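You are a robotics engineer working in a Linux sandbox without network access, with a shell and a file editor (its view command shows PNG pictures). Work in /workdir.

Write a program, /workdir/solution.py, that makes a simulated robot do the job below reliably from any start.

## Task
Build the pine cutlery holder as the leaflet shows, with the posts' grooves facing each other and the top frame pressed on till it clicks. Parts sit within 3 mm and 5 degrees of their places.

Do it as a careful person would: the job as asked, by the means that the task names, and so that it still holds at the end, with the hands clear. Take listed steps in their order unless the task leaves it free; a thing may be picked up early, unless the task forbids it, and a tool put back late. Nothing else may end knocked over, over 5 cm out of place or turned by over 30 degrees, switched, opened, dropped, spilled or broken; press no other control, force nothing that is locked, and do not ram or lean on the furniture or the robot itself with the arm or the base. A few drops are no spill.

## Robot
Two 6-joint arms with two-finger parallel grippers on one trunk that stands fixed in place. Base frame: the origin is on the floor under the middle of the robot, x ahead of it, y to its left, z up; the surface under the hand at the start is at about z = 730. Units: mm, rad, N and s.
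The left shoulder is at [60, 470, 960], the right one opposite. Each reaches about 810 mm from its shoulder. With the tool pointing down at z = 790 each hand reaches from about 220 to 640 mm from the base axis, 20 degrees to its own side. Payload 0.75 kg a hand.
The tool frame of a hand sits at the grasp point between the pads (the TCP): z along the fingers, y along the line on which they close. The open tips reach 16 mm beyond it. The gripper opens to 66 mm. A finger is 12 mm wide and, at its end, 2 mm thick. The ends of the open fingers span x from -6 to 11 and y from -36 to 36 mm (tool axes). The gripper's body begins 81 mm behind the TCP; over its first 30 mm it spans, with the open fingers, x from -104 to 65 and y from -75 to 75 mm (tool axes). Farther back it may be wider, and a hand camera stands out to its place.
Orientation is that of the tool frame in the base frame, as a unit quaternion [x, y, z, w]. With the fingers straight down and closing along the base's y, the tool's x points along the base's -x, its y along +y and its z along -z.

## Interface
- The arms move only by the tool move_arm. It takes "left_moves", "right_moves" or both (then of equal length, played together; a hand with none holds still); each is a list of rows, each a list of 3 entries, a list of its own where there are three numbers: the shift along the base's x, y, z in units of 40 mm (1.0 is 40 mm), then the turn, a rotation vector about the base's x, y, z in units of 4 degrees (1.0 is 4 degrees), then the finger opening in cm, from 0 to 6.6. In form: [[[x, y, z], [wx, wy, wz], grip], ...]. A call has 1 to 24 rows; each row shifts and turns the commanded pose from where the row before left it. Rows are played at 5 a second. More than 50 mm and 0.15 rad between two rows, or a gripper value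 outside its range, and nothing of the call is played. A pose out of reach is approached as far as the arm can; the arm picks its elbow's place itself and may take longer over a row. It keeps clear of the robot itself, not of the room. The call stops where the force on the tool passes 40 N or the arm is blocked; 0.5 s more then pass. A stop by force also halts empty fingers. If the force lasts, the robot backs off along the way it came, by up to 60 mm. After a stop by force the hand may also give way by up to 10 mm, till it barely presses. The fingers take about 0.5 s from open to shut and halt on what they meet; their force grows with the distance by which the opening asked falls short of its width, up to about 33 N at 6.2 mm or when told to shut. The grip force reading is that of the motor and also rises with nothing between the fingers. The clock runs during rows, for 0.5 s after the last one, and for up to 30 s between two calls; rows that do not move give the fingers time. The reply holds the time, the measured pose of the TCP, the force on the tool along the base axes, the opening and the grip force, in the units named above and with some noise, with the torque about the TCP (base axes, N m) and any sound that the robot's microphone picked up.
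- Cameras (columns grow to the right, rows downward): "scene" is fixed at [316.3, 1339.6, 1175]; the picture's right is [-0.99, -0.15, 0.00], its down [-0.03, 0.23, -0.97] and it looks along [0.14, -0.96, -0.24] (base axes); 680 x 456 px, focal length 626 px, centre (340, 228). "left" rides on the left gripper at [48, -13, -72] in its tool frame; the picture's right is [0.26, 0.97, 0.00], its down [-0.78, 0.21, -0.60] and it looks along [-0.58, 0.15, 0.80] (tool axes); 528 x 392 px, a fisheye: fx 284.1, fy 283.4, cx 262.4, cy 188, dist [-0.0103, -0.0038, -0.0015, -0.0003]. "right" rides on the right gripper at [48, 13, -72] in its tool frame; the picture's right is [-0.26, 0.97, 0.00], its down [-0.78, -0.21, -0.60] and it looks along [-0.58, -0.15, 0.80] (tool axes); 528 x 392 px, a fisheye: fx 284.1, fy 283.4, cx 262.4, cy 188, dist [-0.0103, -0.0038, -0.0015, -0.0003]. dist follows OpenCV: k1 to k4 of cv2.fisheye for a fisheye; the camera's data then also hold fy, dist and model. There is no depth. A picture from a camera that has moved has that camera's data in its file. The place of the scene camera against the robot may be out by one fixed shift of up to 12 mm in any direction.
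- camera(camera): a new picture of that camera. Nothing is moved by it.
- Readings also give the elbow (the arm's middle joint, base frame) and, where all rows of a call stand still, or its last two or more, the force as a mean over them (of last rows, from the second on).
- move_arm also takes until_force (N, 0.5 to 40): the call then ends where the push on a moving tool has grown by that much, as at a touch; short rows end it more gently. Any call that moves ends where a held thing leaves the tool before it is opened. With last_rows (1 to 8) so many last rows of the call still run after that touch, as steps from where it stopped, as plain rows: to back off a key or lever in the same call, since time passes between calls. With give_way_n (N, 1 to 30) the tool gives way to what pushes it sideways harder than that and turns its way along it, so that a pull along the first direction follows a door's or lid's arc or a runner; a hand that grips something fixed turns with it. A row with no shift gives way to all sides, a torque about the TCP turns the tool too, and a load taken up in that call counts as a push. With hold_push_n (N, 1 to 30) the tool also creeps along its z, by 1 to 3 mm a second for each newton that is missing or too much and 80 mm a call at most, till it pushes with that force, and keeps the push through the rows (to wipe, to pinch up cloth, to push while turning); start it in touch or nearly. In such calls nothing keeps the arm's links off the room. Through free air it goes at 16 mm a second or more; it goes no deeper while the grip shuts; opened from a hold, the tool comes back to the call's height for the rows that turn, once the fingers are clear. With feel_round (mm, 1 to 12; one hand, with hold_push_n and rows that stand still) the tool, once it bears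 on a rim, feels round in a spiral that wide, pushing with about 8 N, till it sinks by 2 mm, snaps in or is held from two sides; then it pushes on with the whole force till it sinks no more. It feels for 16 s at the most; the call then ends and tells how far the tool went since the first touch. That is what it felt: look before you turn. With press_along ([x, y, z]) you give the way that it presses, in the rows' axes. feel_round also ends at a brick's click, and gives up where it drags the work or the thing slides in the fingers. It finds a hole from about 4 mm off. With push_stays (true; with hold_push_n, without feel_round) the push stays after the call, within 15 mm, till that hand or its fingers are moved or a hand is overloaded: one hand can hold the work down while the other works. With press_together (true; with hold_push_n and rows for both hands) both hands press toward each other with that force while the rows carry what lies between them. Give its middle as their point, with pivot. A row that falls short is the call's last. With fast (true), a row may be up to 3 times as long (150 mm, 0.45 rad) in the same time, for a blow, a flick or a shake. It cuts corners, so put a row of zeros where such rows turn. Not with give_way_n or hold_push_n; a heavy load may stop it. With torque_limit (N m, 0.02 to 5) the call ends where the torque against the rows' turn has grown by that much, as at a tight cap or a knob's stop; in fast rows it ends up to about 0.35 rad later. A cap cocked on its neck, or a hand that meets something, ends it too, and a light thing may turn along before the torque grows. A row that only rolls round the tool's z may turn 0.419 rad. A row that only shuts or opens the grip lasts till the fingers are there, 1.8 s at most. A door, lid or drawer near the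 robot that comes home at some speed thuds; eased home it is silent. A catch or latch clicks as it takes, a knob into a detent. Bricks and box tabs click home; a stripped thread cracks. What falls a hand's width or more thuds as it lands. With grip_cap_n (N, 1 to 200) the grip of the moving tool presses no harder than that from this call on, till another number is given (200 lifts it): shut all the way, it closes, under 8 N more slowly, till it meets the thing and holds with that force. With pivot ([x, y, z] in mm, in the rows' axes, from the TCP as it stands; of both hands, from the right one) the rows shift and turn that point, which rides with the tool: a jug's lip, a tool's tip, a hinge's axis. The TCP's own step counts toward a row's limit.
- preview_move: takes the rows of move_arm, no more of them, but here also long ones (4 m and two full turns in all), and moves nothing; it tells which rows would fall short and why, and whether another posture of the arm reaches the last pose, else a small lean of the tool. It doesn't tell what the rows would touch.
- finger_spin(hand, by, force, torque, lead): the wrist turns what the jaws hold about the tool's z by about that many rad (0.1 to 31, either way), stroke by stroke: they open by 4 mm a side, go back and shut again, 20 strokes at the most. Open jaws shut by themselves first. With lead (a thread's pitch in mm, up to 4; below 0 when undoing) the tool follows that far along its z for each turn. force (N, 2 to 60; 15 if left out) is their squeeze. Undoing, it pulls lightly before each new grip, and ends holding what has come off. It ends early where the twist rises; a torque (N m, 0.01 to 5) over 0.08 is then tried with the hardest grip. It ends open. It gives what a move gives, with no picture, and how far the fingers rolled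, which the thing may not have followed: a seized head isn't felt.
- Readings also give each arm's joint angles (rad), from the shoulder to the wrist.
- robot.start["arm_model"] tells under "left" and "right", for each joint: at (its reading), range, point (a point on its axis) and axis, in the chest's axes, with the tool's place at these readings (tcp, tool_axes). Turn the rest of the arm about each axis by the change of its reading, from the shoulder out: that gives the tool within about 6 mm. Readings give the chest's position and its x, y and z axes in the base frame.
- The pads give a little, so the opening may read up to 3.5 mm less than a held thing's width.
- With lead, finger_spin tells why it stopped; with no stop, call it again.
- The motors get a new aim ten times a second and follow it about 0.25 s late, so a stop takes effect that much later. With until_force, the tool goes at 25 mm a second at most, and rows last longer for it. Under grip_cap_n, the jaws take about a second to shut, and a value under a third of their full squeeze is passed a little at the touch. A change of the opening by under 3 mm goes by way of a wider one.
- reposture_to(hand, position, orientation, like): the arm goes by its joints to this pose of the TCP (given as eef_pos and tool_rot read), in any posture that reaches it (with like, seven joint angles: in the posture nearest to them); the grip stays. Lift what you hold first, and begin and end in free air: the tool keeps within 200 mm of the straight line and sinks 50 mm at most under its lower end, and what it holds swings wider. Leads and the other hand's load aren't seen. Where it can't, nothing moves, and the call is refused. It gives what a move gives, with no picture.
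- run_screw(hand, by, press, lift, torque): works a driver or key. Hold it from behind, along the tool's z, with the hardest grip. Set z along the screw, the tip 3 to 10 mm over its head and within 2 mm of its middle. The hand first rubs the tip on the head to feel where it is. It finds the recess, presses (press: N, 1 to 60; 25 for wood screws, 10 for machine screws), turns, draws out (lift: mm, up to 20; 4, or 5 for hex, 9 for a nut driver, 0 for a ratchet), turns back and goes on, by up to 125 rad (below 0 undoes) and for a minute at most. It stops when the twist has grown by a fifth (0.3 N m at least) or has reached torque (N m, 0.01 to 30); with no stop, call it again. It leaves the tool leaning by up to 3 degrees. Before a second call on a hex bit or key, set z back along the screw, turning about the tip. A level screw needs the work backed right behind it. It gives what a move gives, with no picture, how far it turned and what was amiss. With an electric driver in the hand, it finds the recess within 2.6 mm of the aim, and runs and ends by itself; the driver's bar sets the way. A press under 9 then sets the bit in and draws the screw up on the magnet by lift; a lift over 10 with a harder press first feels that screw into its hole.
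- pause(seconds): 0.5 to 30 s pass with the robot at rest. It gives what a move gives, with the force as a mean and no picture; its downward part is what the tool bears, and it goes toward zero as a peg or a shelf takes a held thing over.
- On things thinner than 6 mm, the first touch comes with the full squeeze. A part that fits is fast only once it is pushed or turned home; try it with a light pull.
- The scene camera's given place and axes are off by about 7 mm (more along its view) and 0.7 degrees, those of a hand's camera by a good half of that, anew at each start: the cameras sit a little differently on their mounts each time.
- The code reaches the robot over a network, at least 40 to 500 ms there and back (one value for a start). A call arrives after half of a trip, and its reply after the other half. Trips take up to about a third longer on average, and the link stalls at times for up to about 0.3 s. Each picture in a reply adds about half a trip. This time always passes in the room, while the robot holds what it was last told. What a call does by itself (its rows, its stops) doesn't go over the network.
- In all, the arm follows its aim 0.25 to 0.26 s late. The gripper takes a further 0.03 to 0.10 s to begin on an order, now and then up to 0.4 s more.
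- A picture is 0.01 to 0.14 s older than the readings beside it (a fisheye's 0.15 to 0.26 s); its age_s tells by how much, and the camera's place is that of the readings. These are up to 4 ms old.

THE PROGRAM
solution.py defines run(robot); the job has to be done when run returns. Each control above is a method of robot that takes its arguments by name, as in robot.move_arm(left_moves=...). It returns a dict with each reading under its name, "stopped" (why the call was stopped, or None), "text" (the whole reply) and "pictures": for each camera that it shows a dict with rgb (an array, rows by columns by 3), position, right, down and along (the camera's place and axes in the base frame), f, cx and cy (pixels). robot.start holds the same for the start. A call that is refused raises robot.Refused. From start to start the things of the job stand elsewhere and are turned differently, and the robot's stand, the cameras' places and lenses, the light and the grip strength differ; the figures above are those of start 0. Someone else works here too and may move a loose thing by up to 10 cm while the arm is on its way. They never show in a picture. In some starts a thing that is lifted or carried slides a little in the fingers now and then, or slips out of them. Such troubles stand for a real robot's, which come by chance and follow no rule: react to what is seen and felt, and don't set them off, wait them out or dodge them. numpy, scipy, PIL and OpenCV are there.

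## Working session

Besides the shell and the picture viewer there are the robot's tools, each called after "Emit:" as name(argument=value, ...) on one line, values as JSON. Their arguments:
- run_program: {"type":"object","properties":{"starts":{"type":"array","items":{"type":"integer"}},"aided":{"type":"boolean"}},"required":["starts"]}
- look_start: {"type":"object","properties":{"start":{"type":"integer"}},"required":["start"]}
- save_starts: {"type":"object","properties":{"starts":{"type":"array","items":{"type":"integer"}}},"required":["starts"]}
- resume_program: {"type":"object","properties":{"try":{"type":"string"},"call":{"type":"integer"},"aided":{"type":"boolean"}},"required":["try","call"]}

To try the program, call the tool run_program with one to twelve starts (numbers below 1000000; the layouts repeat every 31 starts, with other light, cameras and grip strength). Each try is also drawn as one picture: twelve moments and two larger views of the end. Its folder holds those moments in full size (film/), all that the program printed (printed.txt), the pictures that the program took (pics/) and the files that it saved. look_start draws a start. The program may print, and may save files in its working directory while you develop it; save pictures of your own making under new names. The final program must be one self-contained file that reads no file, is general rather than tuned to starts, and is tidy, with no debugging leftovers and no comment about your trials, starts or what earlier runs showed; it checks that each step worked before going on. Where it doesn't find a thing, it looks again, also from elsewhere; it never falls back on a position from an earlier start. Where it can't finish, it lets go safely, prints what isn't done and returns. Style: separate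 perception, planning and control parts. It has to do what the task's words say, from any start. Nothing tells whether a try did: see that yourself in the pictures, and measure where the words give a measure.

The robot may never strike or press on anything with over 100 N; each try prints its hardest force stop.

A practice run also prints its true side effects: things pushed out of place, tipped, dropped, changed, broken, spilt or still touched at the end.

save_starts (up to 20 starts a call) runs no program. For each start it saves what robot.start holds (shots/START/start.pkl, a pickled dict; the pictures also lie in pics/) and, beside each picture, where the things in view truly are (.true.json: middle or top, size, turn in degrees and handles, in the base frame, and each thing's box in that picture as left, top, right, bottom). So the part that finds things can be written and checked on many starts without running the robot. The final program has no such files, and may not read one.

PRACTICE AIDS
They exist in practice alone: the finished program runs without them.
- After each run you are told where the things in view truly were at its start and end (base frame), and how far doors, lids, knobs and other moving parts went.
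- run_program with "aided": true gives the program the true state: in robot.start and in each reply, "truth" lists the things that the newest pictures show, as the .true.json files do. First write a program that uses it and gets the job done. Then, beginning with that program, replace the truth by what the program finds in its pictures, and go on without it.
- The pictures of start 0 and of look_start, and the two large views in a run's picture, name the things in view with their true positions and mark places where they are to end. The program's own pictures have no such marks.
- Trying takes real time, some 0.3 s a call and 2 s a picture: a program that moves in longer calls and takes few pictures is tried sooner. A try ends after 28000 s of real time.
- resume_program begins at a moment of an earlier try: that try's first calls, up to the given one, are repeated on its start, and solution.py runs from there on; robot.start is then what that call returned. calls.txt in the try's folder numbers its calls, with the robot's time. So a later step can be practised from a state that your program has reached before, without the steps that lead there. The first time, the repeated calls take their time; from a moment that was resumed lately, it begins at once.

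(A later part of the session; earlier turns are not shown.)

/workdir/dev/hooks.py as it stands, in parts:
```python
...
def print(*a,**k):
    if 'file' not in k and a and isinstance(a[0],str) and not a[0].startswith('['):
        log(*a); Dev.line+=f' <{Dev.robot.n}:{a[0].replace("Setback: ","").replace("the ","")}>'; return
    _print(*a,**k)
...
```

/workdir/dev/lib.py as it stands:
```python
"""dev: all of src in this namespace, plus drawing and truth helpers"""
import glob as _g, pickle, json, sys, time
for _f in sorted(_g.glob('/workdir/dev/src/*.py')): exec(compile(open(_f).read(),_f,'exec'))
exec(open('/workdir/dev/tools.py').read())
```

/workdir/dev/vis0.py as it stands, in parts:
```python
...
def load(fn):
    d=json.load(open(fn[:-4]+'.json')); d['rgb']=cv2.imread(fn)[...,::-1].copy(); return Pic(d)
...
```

```bash
cd /workdir/dev; sed -n 301,560p src/c_perception.py; cat hooks.py hook.py
```

```text
                to_other = invert(self.pose(other, picture.joints))
                index = index[~other.shape.hides(carry(to_other, eye[:3, 3]), carry(to_other, points[index]))]
        return index

    def runs_in_sight(self, picture, bodies):
        return sum(len(set(body.shape.run[self.in_sight(picture, body, body.shape.points)])) for body in bodies)

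    def marks(self, picture, bodies, frame, count=250, only_in_sight=True):
        """A sample of the bodies' edges and spots in the given frame, for Picture.likeness."""
        columns = [], [], [], []
        for body in bodies:
            shape, place = body.shape, invert(frame) @ self.pose(body, picture.joints)
            edges, spots = ((self.in_sight(picture, body, points) if only_in_sight else np.flatnonzero(points[:, 2] > 6.5))
                            for points in (shape.points, shape.spots))
            values = (carry(place, shape.points[edges]), shape.directions[edges] @ place[:3, :3].T,
                      carry(place, shape.spots[spots]), shape.spot_materials[spots])
            for column, value in zip(columns, values):
                column.append(value)
        points, directions, spots, materials = (np.concatenate(column) for column in columns)
        if min(len(points), len(spots)) < 8:
            return None
        some, few = self.random.permutation(len(points))[:count], self.random.permutation(len(spots))[:count]
        return points[some].astype(np.float32), directions[some].astype(np.float32), spots[few].astype(np.float32), materials[few]

    # ---- fitting

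    def rough_step(self, picture, bodies, step, covariance):
        """Where bodies that move as one may be too far off for the edge fit, searches the picture for them.

        The search keeps to what the covariance allows. Returns the step and covariance that result.
        """
        eye = self.pose(self.cameras[picture.side], picture.joints)
        marks = self.marks(picture, bodies, eye)
        if marks is None:
            return step, covariance
        middle = pose(marks[0].mean(0))
        motion = twists_of(invert(middle)) @ self.sighting(picture, bodies[0])[1]
        doubt = motion @ covariance @ motion.T + 1e-10 * np.eye(6)
        mean, scatter = np.zeros(6), 2 * doubt
        for attempt in range(14):
            trials = self.random.multivariate_normal(mean, scatter, 500 if attempt < 3 else 200, method='cholesky')
            frames = middle @ nudge(trials) @ invert(middle)
            wander = np.linalg.norm(picture.project(carry(frames[:40], marks[0][:40])).std(0), axis=1).mean()
            if wander < (2.0 if attempt == 0 else .8):
                break
            merit = picture.likeness(marks, frames, 6 if wander > 12 else 3 if wander > 4 else 1.5)
            merit -= .004 * (trials @ np.linalg.inv(doubt) * trials).sum(1)
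            best = trials[np.argsort(-merit)[:25]]
            mean, scatter = best.mean(0), .8 * np.cov(best.T) + .2 * scatter
        if attempt == 0:
            return step, covariance
        gain = covariance @ motion.T @ np.linalg.inv(doubt)
        return step + gain @ mean, covariance - .98 * gain @ doubt @ gain.T

    def edge_rows(self, picture, body, index, reach):
        """The filter's measurements for some of a body's edge points: Jacobian, offsets, plainness, precision."""
        shape = body.shape
        frame, motion = self.sighting(picture, body)
        first, middles, gains, offsets, plain = picture.find_edges(
            carry(frame, shape.points[index]), shape.directions[index] @ frame[:3, :3].T, shape.run[index], reach)
        lines = shape.line[index][first]
        variance = (.2 ** 2 + .1 ** 2 * (gains ** 2).sum(1)) * (1 + .4 * np.bincount(lines)[lines])
        return np.c_[gains, np.cross(middles, gains)] @ motion, offsets, plain, 1 / variance

    def finger_rows(self, picture, reach):
        """The same for the edges of the camera's own open fingers, which tell how it sits on the hand."""
        points, directions, _ = finger_outline(picture.opening[picture.side])
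        camera = self.cameras[picture.side]
        frame = invert(camera.local)
        _, middles, gains, offsets, plain = picture.find_edges(
            carry(frame, points), directions @ frame[:3, :3].T, np.arange(len(points)) // 2, reach, strong=60)
        jacobian = np.zeros((len(offsets), len(self.covariance)))
        jacobian[:, camera.slot] = -np.c_[gains, np.cross(middles, gains)]
        return jacobian, offsets, plain, np.full(len(offsets), 1 / .7 ** 2)

    def settle(self, measure, reaches, step=None):
        """The filter's update, repeated with a shrinking reach while the model closes in on the edges."""
        saved, prior = self.save(), np.linalg.inv(self.covariance)
        step = np.zeros(len(prior)) if step is None else step
        for reach in reaches:
            self.restore(saved, step)
            rows = measure(reach)
            if not rows:
                return
            jacobian, offsets, plain, precision = (np.concatenate(column) for column in zip(*rows))
            wanted = offsets + jacobian @ step
            for width in (.6, .35, .25, .25):
                weights = plain * precision / (1 + ((wanted - jacobian @ step) / (width * reach + .2)) ** 2) ** 2
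                information = prior + jacobian.T @ (jacobian * weights[:, None])
                step = np.linalg.solve(information, jacobian.T @ (weights * wanted))
        self.restore(saved, step)
        covariance = np.linalg.inv(information)
        self.covariance = (covariance + covariance.T) / 2

    def fit(self, picture, bodies):
        """Brings the estimate in line with what the picture shows of these bodies."""
        saved, step, covariance = self.save(), np.zeros(len(self.covariance)), self.covariance
        for root in sorted({body.root() for body in bodies}, key=lambda root: (np.trace(covariance[root.slot, root.slot]), root.name)):
            step, covariance = self.rough_step(picture, [body for body in bodies if body.root() is root], step, covariance)
            self.restore(saved, step)
        shown = {body: self.in_sight(picture, body, body.shape.points) for body in bodies}
        self.restore(saved)
        self.settle(lambda reach: [self.edge_rows(picture, body, index, reach) for body, index in shown.items() if len(index) > 3],
                    (5, 3, 2, 2), step)

    def fit_mount(self, picture):
        """Finds how the camera sits on its hand from the dark fingers' outline. Tells whether that was plain to see."""
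        saved, camera = self.save(), self.cameras[picture.side]
        points, directions, inside = finger_outline(picture.opening[picture.side])
        outward = np.cross(directions, points - camera.local[:3, 3])
        outward *= (np.sign((outward * (points - inside)).sum(1)) / np.linalg.norm(outward, axis=1))[:, None]
        shifts = np.array(list(itertools.product(np.arange(-18, 18.1, 1.5), repeat=3)))
        light = cv2.GaussianBlur(np.log(picture.smooth.mean(2) + 12), (0, 0), 1.5)
        beyond, within = (light[picture.cells(picture.project(carry(invert(camera.local), points + s * outward) - shifts[:, None]))]
                          for s in (1.2, -1.2))
        step = np.zeros(len(self.covariance))
        step[camera.slot][:3] = shifts[np.clip(beyond - within, -.3, .3).mean(1).argmax()]
        self.settle(lambda reach: [self.finger_rows(picture, reach)], (7, 5, 3, 2), step)
        _, offsets, plain, _ = self.finger_rows(picture, 3)
        found = ((np.abs(offsets) < 1.5) & (plain > .1)).mean() > .7
        if not found:
            self.restore(saved)
        self.mask(picture)
        return found

    def support(self, picture, body):
        """How many runs of the body's edges are in sight, the share of their length that is found, and of its colour."""
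        shape, frame = body.shape, self.sighting(picture, body)[0]
        edges, spots = self.in_sight(picture, body, shape.points), self.in_sight(picture, body, shape.spots)
        cells = picture.cells(picture.project(carry(frame, shape.spots[spots])))
        tint = (picture.cue_maps(0)[cells + (1 + shape.spot_materials[spots],)] > 0).sum() / max(len(spots), 1)
        if len(edges) <= 3:
            return 0, 0.0, tint
        _, offsets, plain, _ = self.edge_rows(picture, body, edges, 2)
        ends = [picture.project(carry(frame, shape.points[edges] + k * shape.directions[edges])) for k in (0, 1)]
        lengths = np.bincount(np.unique(shape.run[edges], return_inverse=True)[1], np.linalg.norm(ends[1] - ends[0], axis=1))
        return len(offsets), np.average(np.clip((1.3 - np.abs(offsets)) / .8, 0, 1) * (plain > .1), weights=np.minimum(lengths, 20)), tint

    def merit(self, picture, bodies):
        """The share of the bodies' edges in sight that the picture shows, less if the colours disagree."""
        runs, edges, tint = np.array([self.support(picture, body) for body in bodies]).T
        return (runs @ edges - np.maximum(0, .5 * runs.sum() - runs @ tint)) / max(runs.sum(), 16)

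    def shows(self, picture, body):
        """Whether the picture bears out the body; None if too little of it should be in sight."""
        runs, edges, tint = self.support(picture, body)
        return None if runs < 12 else bool(edges > .45 and edges + min(tint, .7) > 1.05)

    def track(self, picture, head, amounts, focus=None, origin=None):
        """Fits a thing and what stands on it, allowing it to have moved by ever greater amounts till it fits well.

        Last of all it starts again from the origin, if one is given. Returns the merit of the best fit,
        in which the focus counts as much as all else; None if little is in sight.
        """
        before, family, outcomes = self.save(), self.family(head), []
        runs = self.runs_in_sight(picture, family)
        judged = [family] + ([[focus]] if focus and self.runs_in_sight(picture, [focus]) >= 16 else [])
        tries = [(head.local, amount) for amount in amounts] + [(origin, amounts[-1])] * (origin is not None)
        for start, amount in tries if runs >= 16 else tries[:1]:
            self.restore(before)
            head.local = start
            self.let_move(head, amount)
            if head.parent is None and outcomes:
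                self.let_drift(picture.side, (amount / 4) ** 2)
            self.fit(picture, family)
            merit = np.mean([self.merit(picture, bodies) for bodies in judged])
            outcomes.append((merit - (.03 + 1 / max(runs, 1)) * len(outcomes), merit, amount, self.save()))
            if merit > (.7 if head.parent is None or len(outcomes) > 1 else .9):
                break
        _, merit, amount, outcome = max(outcomes, key=lambda outcome: outcome[0])
        self.restore(outcome)
        if head.parent in SIDES and amount >= 4:
            head.home = self.slid(head.home, head.local)
        return merit if runs >= 16 else None

    def candidates(self, picture, body, centre, radius, yaws, count=4):
        """The likeliest upright poses of a body, with what stands on it, within a square about a centre."""
        self.put(body, None, pose(), np.ones(6))
        marks = self.marks(picture, self.family(body), pose(), 120, only_in_sight=False)
        grid, to_camera = body.shape.size / 11, invert(self.pose(self.cameras[picture.side], picture.joints))
        steps = np.arange(-radius, radius + 1, grid)
        frames = np.array([[upright(0, 0, centre[2], yaw)] for yaw in yaws]).repeat(len(steps) ** 2, axis=1)
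        frames[..., :2, 3] = np.array(list(itertools.product(steps, steps))) + centre[:2]
        merits = np.concatenate([picture.likeness(marks, to_camera @ batch, round(grid / 3)) for batch in frames])
        frames, best = np.concatenate(frames), []
        for _ in range(count):
            best.append(frames[merits.argmax()])
            alike = np.abs(frames[:, :2, 0] @ best[-1][:2, 0]) > np.cos(25 * DEG)
            merits[alike & (np.linalg.norm(frames[:, :2, 3] - best[-1][:2, 3], axis=1) < 3 * grid)] = -np.inf
        return best

    def locate(self, picture, body, centre, radius, yaws):
        """Searches for a body that stands about level near the centre. Tells whether the picture bears it out."""
        saved, outcomes = self.save(), []
        tilt = 2.5 if body.shape is FRAME else .1
        for candidate in self.candidates(picture, body, centre, radius, yaws):
            self.restore(saved)
            self.put(body, None, candidate, spread(body.shape.size / 18, .2 + tilt, tilt, 5))
            self.fit(picture, self.family(body))
            runs, edges, tint = np.array([self.support(picture, member) for member in self.family(body)]).T
            merit = runs @ (edges + tint) / max(runs.sum(), 70)
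            if merit > 1.3:
                outcomes.append((merit + self.support(picture, body)[1], self.save()))
        self.restore(max(outcomes, key=lambda outcome: outcome[0], default=(0, saved))[1])
        return bool(outcomes)


PLAY = {POST: spread(.5, .3, .3, 1.5), WIDE_PANEL: spread(.6, .3, .3, .4), NARROW_PANEL: spread(.6, .3, .3, .6), FRAME: spread(1, 2, 1, .6)}


class Kit:
    """The kit's things in a scene, and which places are filled so far."""

    def __init__(self, scene):
        self.scene, self.filled, self.slots = scene, {}, {}
        self.base, self.frame = scene.add('base', BASE), scene.add('top frame', FRAME)
        self.boards = [scene.add('post board', POST_BOARD), scene.add('panel board', PANEL_BOARD)]
        self.parts, self.racks = [self.frame], {}
        for board, rack in zip(self.boards, (POST_RACK, PANEL_RACK)):
            for shape, x, y, yaw in rack:
                self.parts.append(scene.add(f'part {len(self.parts)}', shape))
                self.racks[self.parts[-1]] = board, upright(x, y, BOARD_THICKNESS, yaw)
                self.shelve(self.parts[-1])

    def shelve(self, part):
        """Takes a part to stand in its rack."""
        self.scene.put(part, *self.racks[part], spread(.7, .2, .4, .7), tied=True)

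    def spare(self, shape):
        return [part for part in self.parts if part.shape is shape and part.known and part not in self.filled.values()]

    def steps_left(self):
        steps = [[place for place in step if place not in self.filled] for step in LEAFLET]
        return [step for step in steps if step]

    def settle(self, place, slot, part, proud=0.0):
        """Takes a part to be in its slot, anywhere within the play of its fit, or up to so high above it."""
        self.filled[place], self.slots[part] = part, slot
        self.scene.put(part, self.base, raised(slot, proud / 2), PLAY[part.shape] + spread(0, proud / 2, 0, 0), tied=True)

    def unsettle(self, part):
        self.filled = {place: other for place, other in self.filled.items() if other is not part}

    def seat(self, place, slot):
        """The slot in the room, shifted and turned to suit the parts that hold it as they really stand."""
        holders = [(self.scene.pose(part), self.slots[part], part.shape) for part in self.filled.values()]
        base = self.scene.pose(self.base)
        if place.shape is POST:
            return base @ slot
        mouths, moved = carry(raised(slot, place.mouth - 1), place.mates), []
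        for mouth in mouths:
            real, ideal, _ = min(holders, key=lambda holder: holder[2].distance(carry(invert(holder[1]), mouth[None]))[0])
            moved.append(carry(invert(base @ slot) @ real @ invert(ideal), mouth)[:2] @ (1, 1j))
        moved = np.array(moved)
        yaw = np.angle(moved @ (place.mates[:, :2] @ (1, -1j)))
        return base @ slot @ upright(moved.mean().real, moved.mean().imag, 0, yaw)


# dev instrumentation: logging, overlays, checkpoints
import os, traceback
_print=print
def print(*a,**k):
    if 'file' not in k and a and isinstance(a[0],str) and not a[0].startswith('['):
        log(*a); Dev.line+=f' <{Dev.robot.n}:{a[0].replace("Setback: ","").replace("the ","")}>'; return
    _print(*a,**k)
def extra(o): return [l[:150] for l in o['text'].split('\n') if l.strip() and not l.startswith(('left_','right_','time','chest','left joints','right joints')) and 'stops so far' not in l]
class Dev: idx=[]; amounts=[]; dz=''; line=''; ims=[]; sheets=0; robot=None; job=None; quiet=open('detail.txt','w')
def log(*a): print(f"[{Dev.robot.n} t{Dev.job.hands.reply['time']:.0f}]",*a,file=Dev.quiet,flush=True)
def say(*a): log(*a); print(f"[{Dev.robot.n} t{Dev.job.hands.reply['time']:.0f}]",*a)
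def f6(v): return ' '.join(f'{x:.2f}' for x in np.r_[v[:3],v[3:]/DEG])
def flush_ims(force=False):
    if len(Dev.ims)>=12 or (force and Dev.ims): sheet(Dev.ims,4,f'ov{Dev.sheets:02d}.jpg'); Dev.sheets+=1; Dev.ims=[]
def hook(cls,name,after=None,before=None):
    f=getattr(cls,name)
    def g(self,*a,**k):
        if before: before(self,*a,**k)
        r=f(self,*a,**k)
        if after: after(self,r,*a,**k)
        return r
    setattr(cls,name,g)
def sup(S,p,b): r,e,t=S.support(p,b); return f'{b.name}:{r}/{e:.2f}/{t:.2f}'
def shoot(j,text):
    Dev.ims.append(draw(j.scene,Dev.pic,1,text=f'{Dev.robot.n} {text}')); Dev.idx.append(Dev.robot.n); flush_ims()
hook(Hands,'picture',lambda h,r,side:setattr(Dev,'pic',r))
hook(Scene,'let_move',lambda S,r,b,a:Dev.amounts.append(f'{b.name[0]}{a:.0f}'))
def took(): a=','.join(Dev.amounts); Dev.amounts=[]; return a
def a_inspect(j,r,side,body):
    who=sys._getframe(2).f_code.co_name; shoot(j,who); log('look',who,f'ov{Dev.sheets}',r,sup(j.scene,Dev.pic,body),sup(j.scene,Dev.pic,body.root()),took(),*([f'proud {offset(j.kit.slots[body],body.local)[2]:.1f}'] if who=='release' else []))
hook(Job,'inspect',a_inspect)
def hook_always(cls,name,after,before=None):
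    f=getattr(cls,name)
    def g(self,*a,**k):
        if before: before(self,*a,**k)
        try: return f(self,*a,**k)
        finally: after(self,*a,**k)
    setattr(cls,name,g)
def a_hold(j,t,picture=None):
    if picture is None: shoot(j,'hold'); log('look pick held',f6(offset(PADS,t.part.local@t.grasp@PADS)),sup(j.scene,Dev.pic,t.part),took())
hook_always(Job,'check_hold',a_hold)
def a_locate(S,r,p,body,*a,**k):
    log('locate',body.name,r,*([f6(offset(pose(),S.pose(body))),sup(S,p,body)] if r else [])); shoot(Dev.job,f'locate {body.name} {r}')
hook(Scene,'locate',a_locate)
def a_watch(j,t,*a,**k):
    o=j.hands.reply; r=Dev.pic; shoot(j,'watch')
    log(' ',sys._getframe(2).f_code.co_name,Dev.dz,f'h {j.height(t):.1f}','seen',f6(j.miss(t)),'| read',Dev.read,'| held',f6(offset(pose(8*Z),t.part.local@t.grasp@pose(8*Z))),'| F',np.round(o[t.side+'_contact_force']),f'{j.scene.merit(r,[t.part]):.2f} {j.scene.merit(r,j.scene.family(j.kit.base)):.2f}',took())
hook_always(Job,'watch',a_watch,lambda j,t,*a,**k:setattr(Dev,'read',' '.join(f'{x:.1f}' for x in j.miss(t)[:3])))
fb=lambda b:f'({b[0,3]:.0f},{b[1,3]:.0f},{yaw_of(b)/DEG:.0f})'
def b_push(j,push,side,tools): checkpoint(j); b=j.kit.base.local; Dev.line+=f' P{side[0]}{lean_of(tools[0])}'; log('== push',side,lean_of(tools[0]),'at',push.point[:2],fb(b),'->',fb(b@push.motion[-1]))
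hook(Job,'push_base',None,b_push)
def b_slide(j,t,way): b_fit(j,t); Dev.line+=f' [S{t.side[0]}{lean_of(t.grasp)}{t.place.name[0]}]'; log('== slide',fb(way[0]),'->',fb(way[-1]))
hook(Job,'slide_base',lambda j,r,t,way:log('slid to',fb(j.kit.base.local),'final',f6(offset(t.slot,t.part.local))),b_slide)
def b_fit(j,t): checkpoint(j); Dev.t=t; Dev.dz=''; Dev.dabs=Dev.tries=0; log('==',t.place.name,t.side,t.part.name,'lean',lean_of(t.grasp),'at',t.grasp[:3,3].round(),'slot',t.slot[:2,3],f'cost {t.cost:.1f}')
def a_fit(j,r,t): Dev.line+='' if abs(h:=Dev.pitch)<6 else f' ~{h:.0f}'; Dev.line+=f' {t.place.name[0]}{t.side[0]}{lean_of(t.grasp)}:{Dev.dabs}'+(f'b{Dev.tries}' if Dev.tries else ''); log('fitted',t.place.name,'dabs',Dev.dabs,'blocked',Dev.tries,'final',f6(offset(t.slot,t.part.local)),sup(j.scene,Dev.pic,t.part))
hook(Job,'fit_part',a_fit,b_fit)
hook(Job,'release',lambda j,r,t:setattr(Dev,'line',Dev.line+(f' proud{r:.0f}' if r>2.5 else '')),lambda j,t:setattr(Dev,'pitch',offset(PADS,t.part.local@t.grasp@PADS)[4]/DEG))
hook(Hands,'dab',lambda *a:(setattr(Dev,'dabs',Dev.dabs+1),setattr(Dev,'dz',''),log('  dab',f6(Dev.job.miss(Dev.t)))))
hook(Aim,'blocked_at',lambda *a:(setattr(Dev,'tries',Dev.tries+1),log('   blocked',a[2])))
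hook(Hands,'shift_height',lambda h,r,side,c,*a,**k:setattr(Dev,'dz',f'dz {c:.1f}'))
hook(Hands,'set_grip',lambda h,r,side,o: o==0 and log('shut',h.width(side),h.reply[side+'_grasp_force']))
PLACES=sum(LEAFLET,[])
def checkpoint(j):
    if j.held: return
    S=j.scene; nm=lambda p:p.name if isinstance(p,Body) else p
    pickle.dump(dict(nodes=[(nm(n.parent),n.local,n.known) for n in S.nodes],S={k:v for k,v in vars(S).items() if k in('joints','joints_seen','offsets','covariance')},
        H={k:v for k,v in vars(j.hands).items() if k not in('robot','scene','reply')},filled={PLACES.index(p):b.name for p,b in j.kit.filled.items()},
        P={k:v for k,v in vars(j.planner).items() if k not in('kit','scene')},J={k:v for k,v in vars(j).items() if k not in('scene','hands','kit','planner','held')},time=j.hands.reply['time'],n=Dev.robot.n),open(f'cp{Dev.robot.n}.pkl','wb'))
def load_checkpoint(j,fn):
    d=pickle.load(open(fn,'rb')); S=j.scene; B={n.name:n for n in S.nodes}
    for n,(p,l,k) in zip(S.nodes,d['nodes']): n.parent,n.local,n.known=B.get(p,p),l,k
    vars(S).update(d['S']); vars(j.hands).update(d['H']); vars(j).update(d['J']); j.kit.filled={PLACES[i]:B[n] for i,n in d['filled'].items()}
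    for b in j.kit.racks:
        if b.parent in j.kit.boards: j.kit.shelve(b)
    for p,b in j.kit.filled.items(): j.kit.settle(p,min(p.slots,key=lambda own:np.abs(own-b.local)[:3,:3].sum()),b)
    j.planner=Planner(j.kit); vars(j.planner).update(d['P']); return d
class Spy2(Spy):
    def __getattr__(self,name):
        f=getattr(self.r,name)
        def g(**a):
            o=f(**a); self.n+=1; self.log.append((name,a,{k:v for k,v in o.items() if k!='pictures'}))
            if name!='camera' and (extra(o) or o['stopped']): log('   !',o['stopped'] or '',extra(o)); Dev.line+=' !'+';'.join(e.replace('heard: ','')[:50] for e in extra(o))
            return o
        return g
def run(robot):
    Dev.robot=robot=Spy2(robot); robot.log=[]; Dev.job=j=Job(robot); t=time.time()
    try:
        if robot.start['time']>1:
            d=load_checkpoint(j,open('/workdir/dev/resume.txt').read().strip()); robot.n=d['n']; say('resumed',d['time'])
        globals().get('experiment',Job.build)(j)
    except Exception: say(traceback.format_exc()[-900:])
    finally: flush_ims(True); robot.dump(); pickle.dump(Dev.idx,open('ovidx.pkl','wb')); say(Dev.line,f'| cpu {time.process_time():.0f}s')
exec(open('/workdir/dev/tools.py').read())
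exec(open('/workdir/dev/hooks.py').read())
```

```bash
cd /workdir/dev; cp -r src src_026; grep -n "RACK\b" src/*.py | grep -v "_RACK"; grep -h "out of reach" ../*/026_174/detail.txt ../runs/*/detail.txt 2>/dev/null | head -3; ls /workdir; cat ed.py; python - <<'EOF'
import pickle
d=pickle.load(open('/workdir/shots/0/start.pkl','rb'))
for j in d['arm_model']['left']['joints'] if 'joints' in d['arm_model']['left'] else d['arm_model']['left'].items(): print(j)
EOF
```

```text
src/b_kit.py:5:PINE, WALNUT, GREY, RACK = 1, 2, 3, 4
[481 t797]    !  ["right hand out of reach, approached as far as the arm can: row 1 (row 1: the arm can't take that pose from this posture; short by 0.0 mm and 0.052 rad"]
[481 t799] Setback: the right arm's move ended early: out of reach.
[854 t1630]  Pl10 Pl10 cl0:2 cl0:5 cl15:5 cl20:1 wl0:7 <373:wide panel did not go in.> ~19 wl0:2 !right hand out of reach, approached as far as the  <481:right arm's move ended early: out of reach.> <502:end panel is not in fingers as it should be.> <522:end panel is not in fingers as it should be.> <542:end panel is not in fingers as it should be.> <562:end panel is not in fingers as it should be.> <583:end panel is not in fingers as it should be.> <603:end panel is not in fingers as it should be.> <623:end panel is not in fingers as it should be.> <647:end panel is not in fingers as it should be.> <700:base is not where it should be.> <732:base is not where it should be.> <780:base is not where it should be.> <851:base is not where it should be.> | cpu 155s
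dev
pics
runs
shots
solution.py
start0
view
def sub(fn,a,b):
    fn='/workdir/dev/'+fn; s=open(fn).read(); assert s.count(a)==1,(fn,a,s.count(a)); open(fn,'w').write(s.replace(a,b))
def between(fn,a,b,new):
    fn='/workdir/dev/'+fn; s=open(fn).read(); assert s.count(a)==1,(fn,a,s.count(a)); i=s.index(a); j=s.index(b,i) if b else len(s); open(fn,'w').write(s[:i]+new+s[j:])
A,B,C,D,E,F,H='src/a_geometry.py','src/b_kit.py','src/c_perception.py','src/d_planning.py','src/e_control.py','src/f_job.py','hooks.py'
('at', [0.49515, 0.01309, 0.0, 1.73556, -0.00087, 1.41319, 0.49288])
('range', [[-3.05433, 3.05433], [-1.81514, 1.22173], [0.0, 0.0], [0.03491, 3.10669], [-3.05433, 3.05433], [-1.8326, 2.19911], [-3.05433, 3.05433]])
('point', [[60.0, 470.0, -48.0], [60.0, 470.0, 0.0], [60.0, 470.0, 0.0], [115.9, 439.8, 299.2], [289.1, 346.3, 263.8], [375.7, 299.5, 246.1], [373.8, 300.6, 141.4]])
('axis', [[0.0, 0.0, -1.0], [0.4752, 0.8799, 0.0], [0.0, 0.0, 0.0], [0.4752, 0.8799, 0.0], [-0.866, 0.4677, 0.177], [0.4754, 0.8798, 0.0009], [0.0175, -0.0105, 0.9998]])
('slides', [False, False, False, False, False, False, False])
('tcp', [372.2, 301.6, 46.4])
('tool_axes', [[-0.9999, 0.0017, 0.0167], [0.0018, 0.9999, 0.0104], [-0.0167, 0.0105, -0.9998]])
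```

```bash
cd /workdir/dev; cat t21.py; cat replay.py; cat tools.py | head -80
```

```text
from lib import *
rng=np.random.default_rng(int(sys.argv[1]))
fb=lambda b:f'({b[0,3]:.0f},{b[1,3]:.0f},{yaw_of(b)/DEG:.0f})'
for st in (map(int,sys.argv[2:]) if sys.argv[2:] else range(31)):
    S,K=true_kit(st); P=Planner(K); t=time.time(); s=f'{st:2d} '; fails=0; worst=0
    while K.steps_left() and fails<3:
        for n in range(8):
            if not K.filled and (r:=P.plan_push()):
                push,side,tools=r; m=push.motion[-1]
                K.base.local=K.base.local@upright(*(m[:2,3]*rng.normal(.9,.1)+rng.normal(0,2,2)),0,yaw_of(m)*rng.normal(1,.2)+rng.normal(0,.04)); s+=f'P{side[0]}{lean_of(tools[0])} '
            elif K.filled and (r:=P.plan_slide()):
                h,way=r; sl=upright(*h.slot[:3,3]); K.base.local=way[-1]@sl@upright(*rng.normal(0,1.5,2),0,rng.choice([-1,1])*(.12 if h.part.shape is POST else .02))@invert(sl); s+=f'[S{h.side[0]}{lean_of(h.grasp)}{h.place.name[0]}{fb(way[-1])}] '
            else: break
        x=P.plan_transfer()
        if not x: s+='NONE '; P.shun(); fails+=1; continue
        s+=f'{x.place.name[0]}{x.side[0]}{lean_of(x.grasp)} '; K.settle(x.place,x.slot,x.part); worst=max(worst,x.cost)
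    print(s,f'worst {worst:.1f} ({time.time()-t:.0f}s)',flush=True)
"""replays the perception of the fits in logged runs: python replay.py batch start[:n] ..."""
from lib import *
import re,glob,os
PLACES=sum(LEAFLET,[])
def f6(v): return ' '.join(f'{x:5.1f}' for x in np.r_[v[:3],v[3:]/DEG])
class FakeHands: pass
AM=[]; _lm=Scene.let_move
def lm(S,b,a): AM.append(f'{b.name[0]}{a:.0f}'); _lm(S,b,a)
Scene.let_move=lm
def episodes(run):
    L=open(f'/workdir/runs/{run}/detail.txt').read().split('\n'); out=[]
    for i,l in enumerate(L):
        m=re.match(r'\[(\d+) t\d+\] == (\w+ ?\w*) (left|right) (part \d+|top frame) lean (\S+) at .* slot \[\s*(\S+)\s+(\S+?)\s*\]',l)
        if m and '== slide' not in L[i+1] and os.path.exists(f'/workdir/runs/{run}/cp{m[1]}.pkl'):
            ev=[]
            for l in L[i+1:]:
                if ' == ' in l or 'Setback' in l or 'look release' in l: break
                k=re.match(r'\[(\d+) t\d+\]\s+(look pick|shut|carry_over|enter|lower|push_home)',l)
                if k: ev.append((int(k[1]),k[2],l))
            if any(e[1]=='carry_over' for e in ev) and any(e[1]=='shut' for e in ev): out.append((int(m[1]),m[2],m[3],m[4],int(m[5]),(float(m[6]),float(m[7])),ev))
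    return out
STOP=int(os.environ.get('STOP',1e9))
def replay(run,P,ep,verbose=False,ims=None):
    n0,pname,side,partname,lean,xy,ev=ep
    d=pickle.load(open(f'/workdir/runs/{run}/cp{n0}.pkl','rb')); j=Job.__new__(Job); S=j.scene=Scene(d['S']['joints']); K=j.kit=Kit(S); Bd={n.name:n for n in S.nodes}
    for n,(p,l,k) in zip(S.nodes,d['nodes']): n.parent,n.local,n.known=Bd.get(p,p),l,k
    vars(S).update(d['S'])
    for b in K.racks:
        if b.parent in K.boards: K.shelve(b)
    for i,n in d['filled'].items(): K.settle(PLACES[i],min(PLACES[i].slots,key=lambda own:np.abs(own-Bd[n].local)[:3,:3].sum()),Bd[n])
    place=next(p for p in PLACES if p.name==pname and np.allclose(p.slots[0][:2,3],xy)); part=Bd[partname]
    j.hands=FakeHands(); t=None; byn={p[0]+1:p for p in P}; merits=[]; amounts=''
    for n,what,line in ev:
        if what=='shut':
            G=GRASPS[part.shape]; rel=invert(S.pose(part))@S.pose(side)
            k=min(range(len(G.tools)),key=lambda k:np.linalg.norm(offset(G.tools[k],rel)*(1,1,1,100,100,100)))
            t=Transfer(side,part,place,place.slots[0],k,0); S.grip(part,side,t.grasp); j.held=t; first=True; continue
        if n>STOP: break
        _,s,data,reply=byn[n]; S.joints={s:read_joints(reply,s) for s in SIDES}
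        p=Picture(data,reply,side,d['H']['white'][side]); j.hands.picture=lambda side:(S.take_in(p),p)[1]
        try:
            if t is None: j.inspect(side,part)
            elif what=='look pick': j.check_hold(t)
            else:
                if first: t.slot=min(place.slots,key=lambda s:abs(offset(S.pose(K.base)@s,S.pose(part))[5]))
                j.watch(t,give=4 if first else 2 if what=='push_home' else 1); first=False
        except Trouble as e: amounts+='!'; verbose and print(e)
        last=','.join(AM); amounts+=str(len(AM)); AM.clear()
        if t: merits.append((S.merit(p,[part]),S.merit(p,S.family(K.base)))); held=offset(PADS,part.local@t.grasp@PADS)
        if verbose: print(n,what,last,*([f6(j.miss(t)),'|',f6(held),np.round(merits[-1],2),S.runs_in_sight(p,[part])] if t else [np.round(S.support(p,part),2)]))
        if ims is not None: ims.append(draw(S,p,1,text=f'{n} {what}'))
    replay.state=j,t,p
    old=np.array(re.search(r'seen (.*?) \|',ev[-1][2])[1].split(),float)
    print(run[-3:],f'{n0:4d}',pname[0]+side[0],f'{lean:3d} miss',f6(j.miss(t)),'| old',f6(old*(1,1,1,DEG,DEG,DEG)),'| held',f6(held),np.round(np.median(merits[1:],0),2),amounts,flush=True)
if __name__=='__main__':
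  for a in sys.argv[2:]:
    st,*ns=a.split(':'); run=f'{sys.argv[1]}_start{st}'; P=pictures_of(run)
    for ep in episodes(run):
        if not ns: replay(run,P,ep)
        elif str(ep[0]) in ns: ims=[]; replay(run,P,ep,True,ims); sheet(ims[:4]+ims[4:-4][::max(1,(len(ims)-8+3)//4)][:4]+ims[-4:],4,'/workdir/view/a.png')
import pickle, json, time, sys
np.set_printoptions(suppress=True,precision=2,linewidth=200)
def sheet(ims,cols,fn,scale=1.0):
    ims=[cv2.resize(i,None,fx=scale,fy=scale,interpolation=cv2.INTER_AREA if scale<1 else cv2.INTER_CUBIC) for i in ims]
    h=max(i.shape[0] for i in ims);w=max(i.shape[1] for i in ims); rows=(len(ims)+cols-1)//cols
    o=np.zeros((h*rows,w*cols,3),np.uint8)
    for k,i in enumerate(ims): o[k//cols*h:k//cols*h+i.shape[0],k%cols*w:k%cols*w+i.shape[1]]=i
    cv2.imwrite(fn,o[...,::-1])
def draw(scene,pic,sc=1.5,gamma=.7,crop=None,text='',dots=True):
    im=(255*(pic.rgb/255.)**gamma).astype(np.uint8); im[~pic.clear,2]=np.minimum(im[~pic.clear,2].astype(int)+40,255)
    x0,y0,x1,y1=crop or (0,0,im.shape[1],im.shape[0])
    im=cv2.resize(im[y0:y1,x0:x1],None,fx=sc,fy=sc,interpolation=cv2.INTER_CUBIC)
    for b in scene.bodies() if dots else ():
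        i=scene.in_sight(pic,b,b.shape.points)
        for u in pic.project(carry(scene.sighting(pic,b)[0],b.shape.points[i])):
            cv2.circle(im,tuple((((u-[x0,y0]+.5)*sc-.5)*16).astype(int)),8,(0,255,0),-1,cv2.LINE_AA,4)
    cv2.putText(im,text,(4,14),0,.5,(255,255,0),1)
    return im
def truth(s):
    T={}
    for c in ['scene','left','right']:
        for t in json.load(open(f'/workdir/shots/{s%31}/pics/000_{c}.true.json'))['things']: T[(t['name'],tuple(t['centre']))]=t
    return list(T.values())
def shot(s): return pickle.load(open(f'/workdir/shots/{s}/start.pkl','rb'))
def tpose(t):
    T=upright(t['centre'][0],t['centre'][1],t['foot_top_z'][0],t['yaw']*DEG)
    if t['name']=='wide panel': T[:3,3]-=2.5*T[:3,1]
    return T
def six(T): return np.r_[T[:3,3],turn_vector(T[:3,:3])/DEG]
def kit_scene(o):
    S=Scene({s:read_joints(o,s) for s in SIDES}); B={}
    for n,sh,rack in(('post board',POST_BOARD,POST_RACK),('panel board',PANEL_BOARD,PANEL_RACK)):
        B[n]=S.add(n,sh)
        for k,(p,x,y,yaw) in enumerate(rack):
            nm={POST:'post',WIDE_PANEL:'wide',NARROW_PANEL:'narrow'}[p]+str(k); B[nm]=S.add(nm,p)
            S.put(B[nm],B[n],upright(x,y,BOARD_THICKNESS,yaw),spread(.7,.2,.4,.7))
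    B['pine base']=S.add('pine base',BASE); B['top frame']=S.add('top frame',FRAME)
    return S,B
def extra(o): return [l for l in o['text'].split('\n') if l.strip() and not l.startswith(('left_','right_','time','chest','left joints','right joints'))]
class Spy:
    """wraps the robot: logs all calls"""
    def __init__(self,robot): self.r=robot; self.start=robot.start; self.Refused=robot.Refused; self.log=[('start',{},robot.start)]; self.n=0
    def __getattr__(self,name):
        f=getattr(self.r,name)
        def g(**a):
            o=f(**a); self.n+=1; self.log.append((name,a,o))
            if name!='camera' and (extra(o) or o['stopped']): print('   !',self.n,o.get('time'),o['stopped'],extra(o))
            return o
        return g
    def dump(self): pickle.dump(self.log,open('log.pkl','wb'))
def replay(fn):
    """yield (n,name,args,reply,side,cmdpose,[row poses]) with the command reconstructed"""
    log=pickle.load(open(fn,'rb')); cmd={}; out=[]
    for n,(name,a,o) in enumerate(log):
        if name=='reposture_to':
            cmd[a['hand']]=pose(a['position'],Rotation.from_quat(a['orientation']).as_matrix()); out.append((n,name,a,o,a['hand'],cmd[a['hand']],[]))
        if name=='move_arm':
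          for side in SIDES:
            if side+'_moves' not in a or cmd.get(side) is None: continue
            T=cmd[side]; ps=[]
            for s,w,g in a[side+'_moves']:
                T=pose(T[:3,3]+40*np.array(s),turn(np.array(w)*4*DEG)@T[:3,:3]); ps.append(T)
            cmd[side]=T
            if o['stopped'] or 'out of reach' in o['text'] or 'hold_push_n' in a: cmd[side]=None
            else: out.append((n,name,a,o,side,T,ps))
    return out
def which(robot):
    return min(range(31),key=lambda s:np.linalg.norm(np.r_[shot(s)['left_eef_pos'],shot(s)['right_eef_pos']]-np.r_[robot.start['left_eef_pos'],robot.start['right_eef_pos']]))
def plot(series,w=700,h=450,title=''):
    im=np.full((h,w,3),255,np.uint8); al=np.concatenate([np.array(s) for s in series]); lo,hi=al.min(0),al.max(0)
    f=lambda p:(int(30+(p[0]-lo[0])/(hi[0]-lo[0]+1e-9)*(w-50)),int(h-25-(p[1]-lo[1])/(hi[1]-lo[1]+1e-9)*(h-50)))
    for s,c in zip(series,[(255,0,0),(0,130,0),(0,0,255),(0,0,0)]):
        for a,b in zip(s,s[1:]): cv2.line(im,f(a),f(b),c,1); cv2.circle(im,f(b),2,c,-1)
    cv2.putText(im,f'{title} x {lo[0]:.1f}..{hi[0]:.1f} y {lo[1]:.1f}..{hi[1]:.1f}',(5,15),0,.5,(0,0,0)); return im
def true_kit(st):
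    T=[t for t in truth(st) if 'foot_top_z' in t]; TT={t['name']:tpose(t) for t in T}
    if 'panel board' not in TT: TT['panel board']=upright(505,-190,730,-np.pi/2)
    if 'post board' not in TT: TT['post board']=upright(348,188,730,-85*DEG)
    S=Scene({s:joints_for(s,hand_pose([300,330*SIGN[s],1080])) for s in SIDES}); K=Kit(S)
    for b,n in((K.base,'pine base'),(K.frame,'top frame'),(K.boards[0],'post board'),(K.boards[1],'panel board')): S.put(b,None,TT[n],np.ones(6))
```

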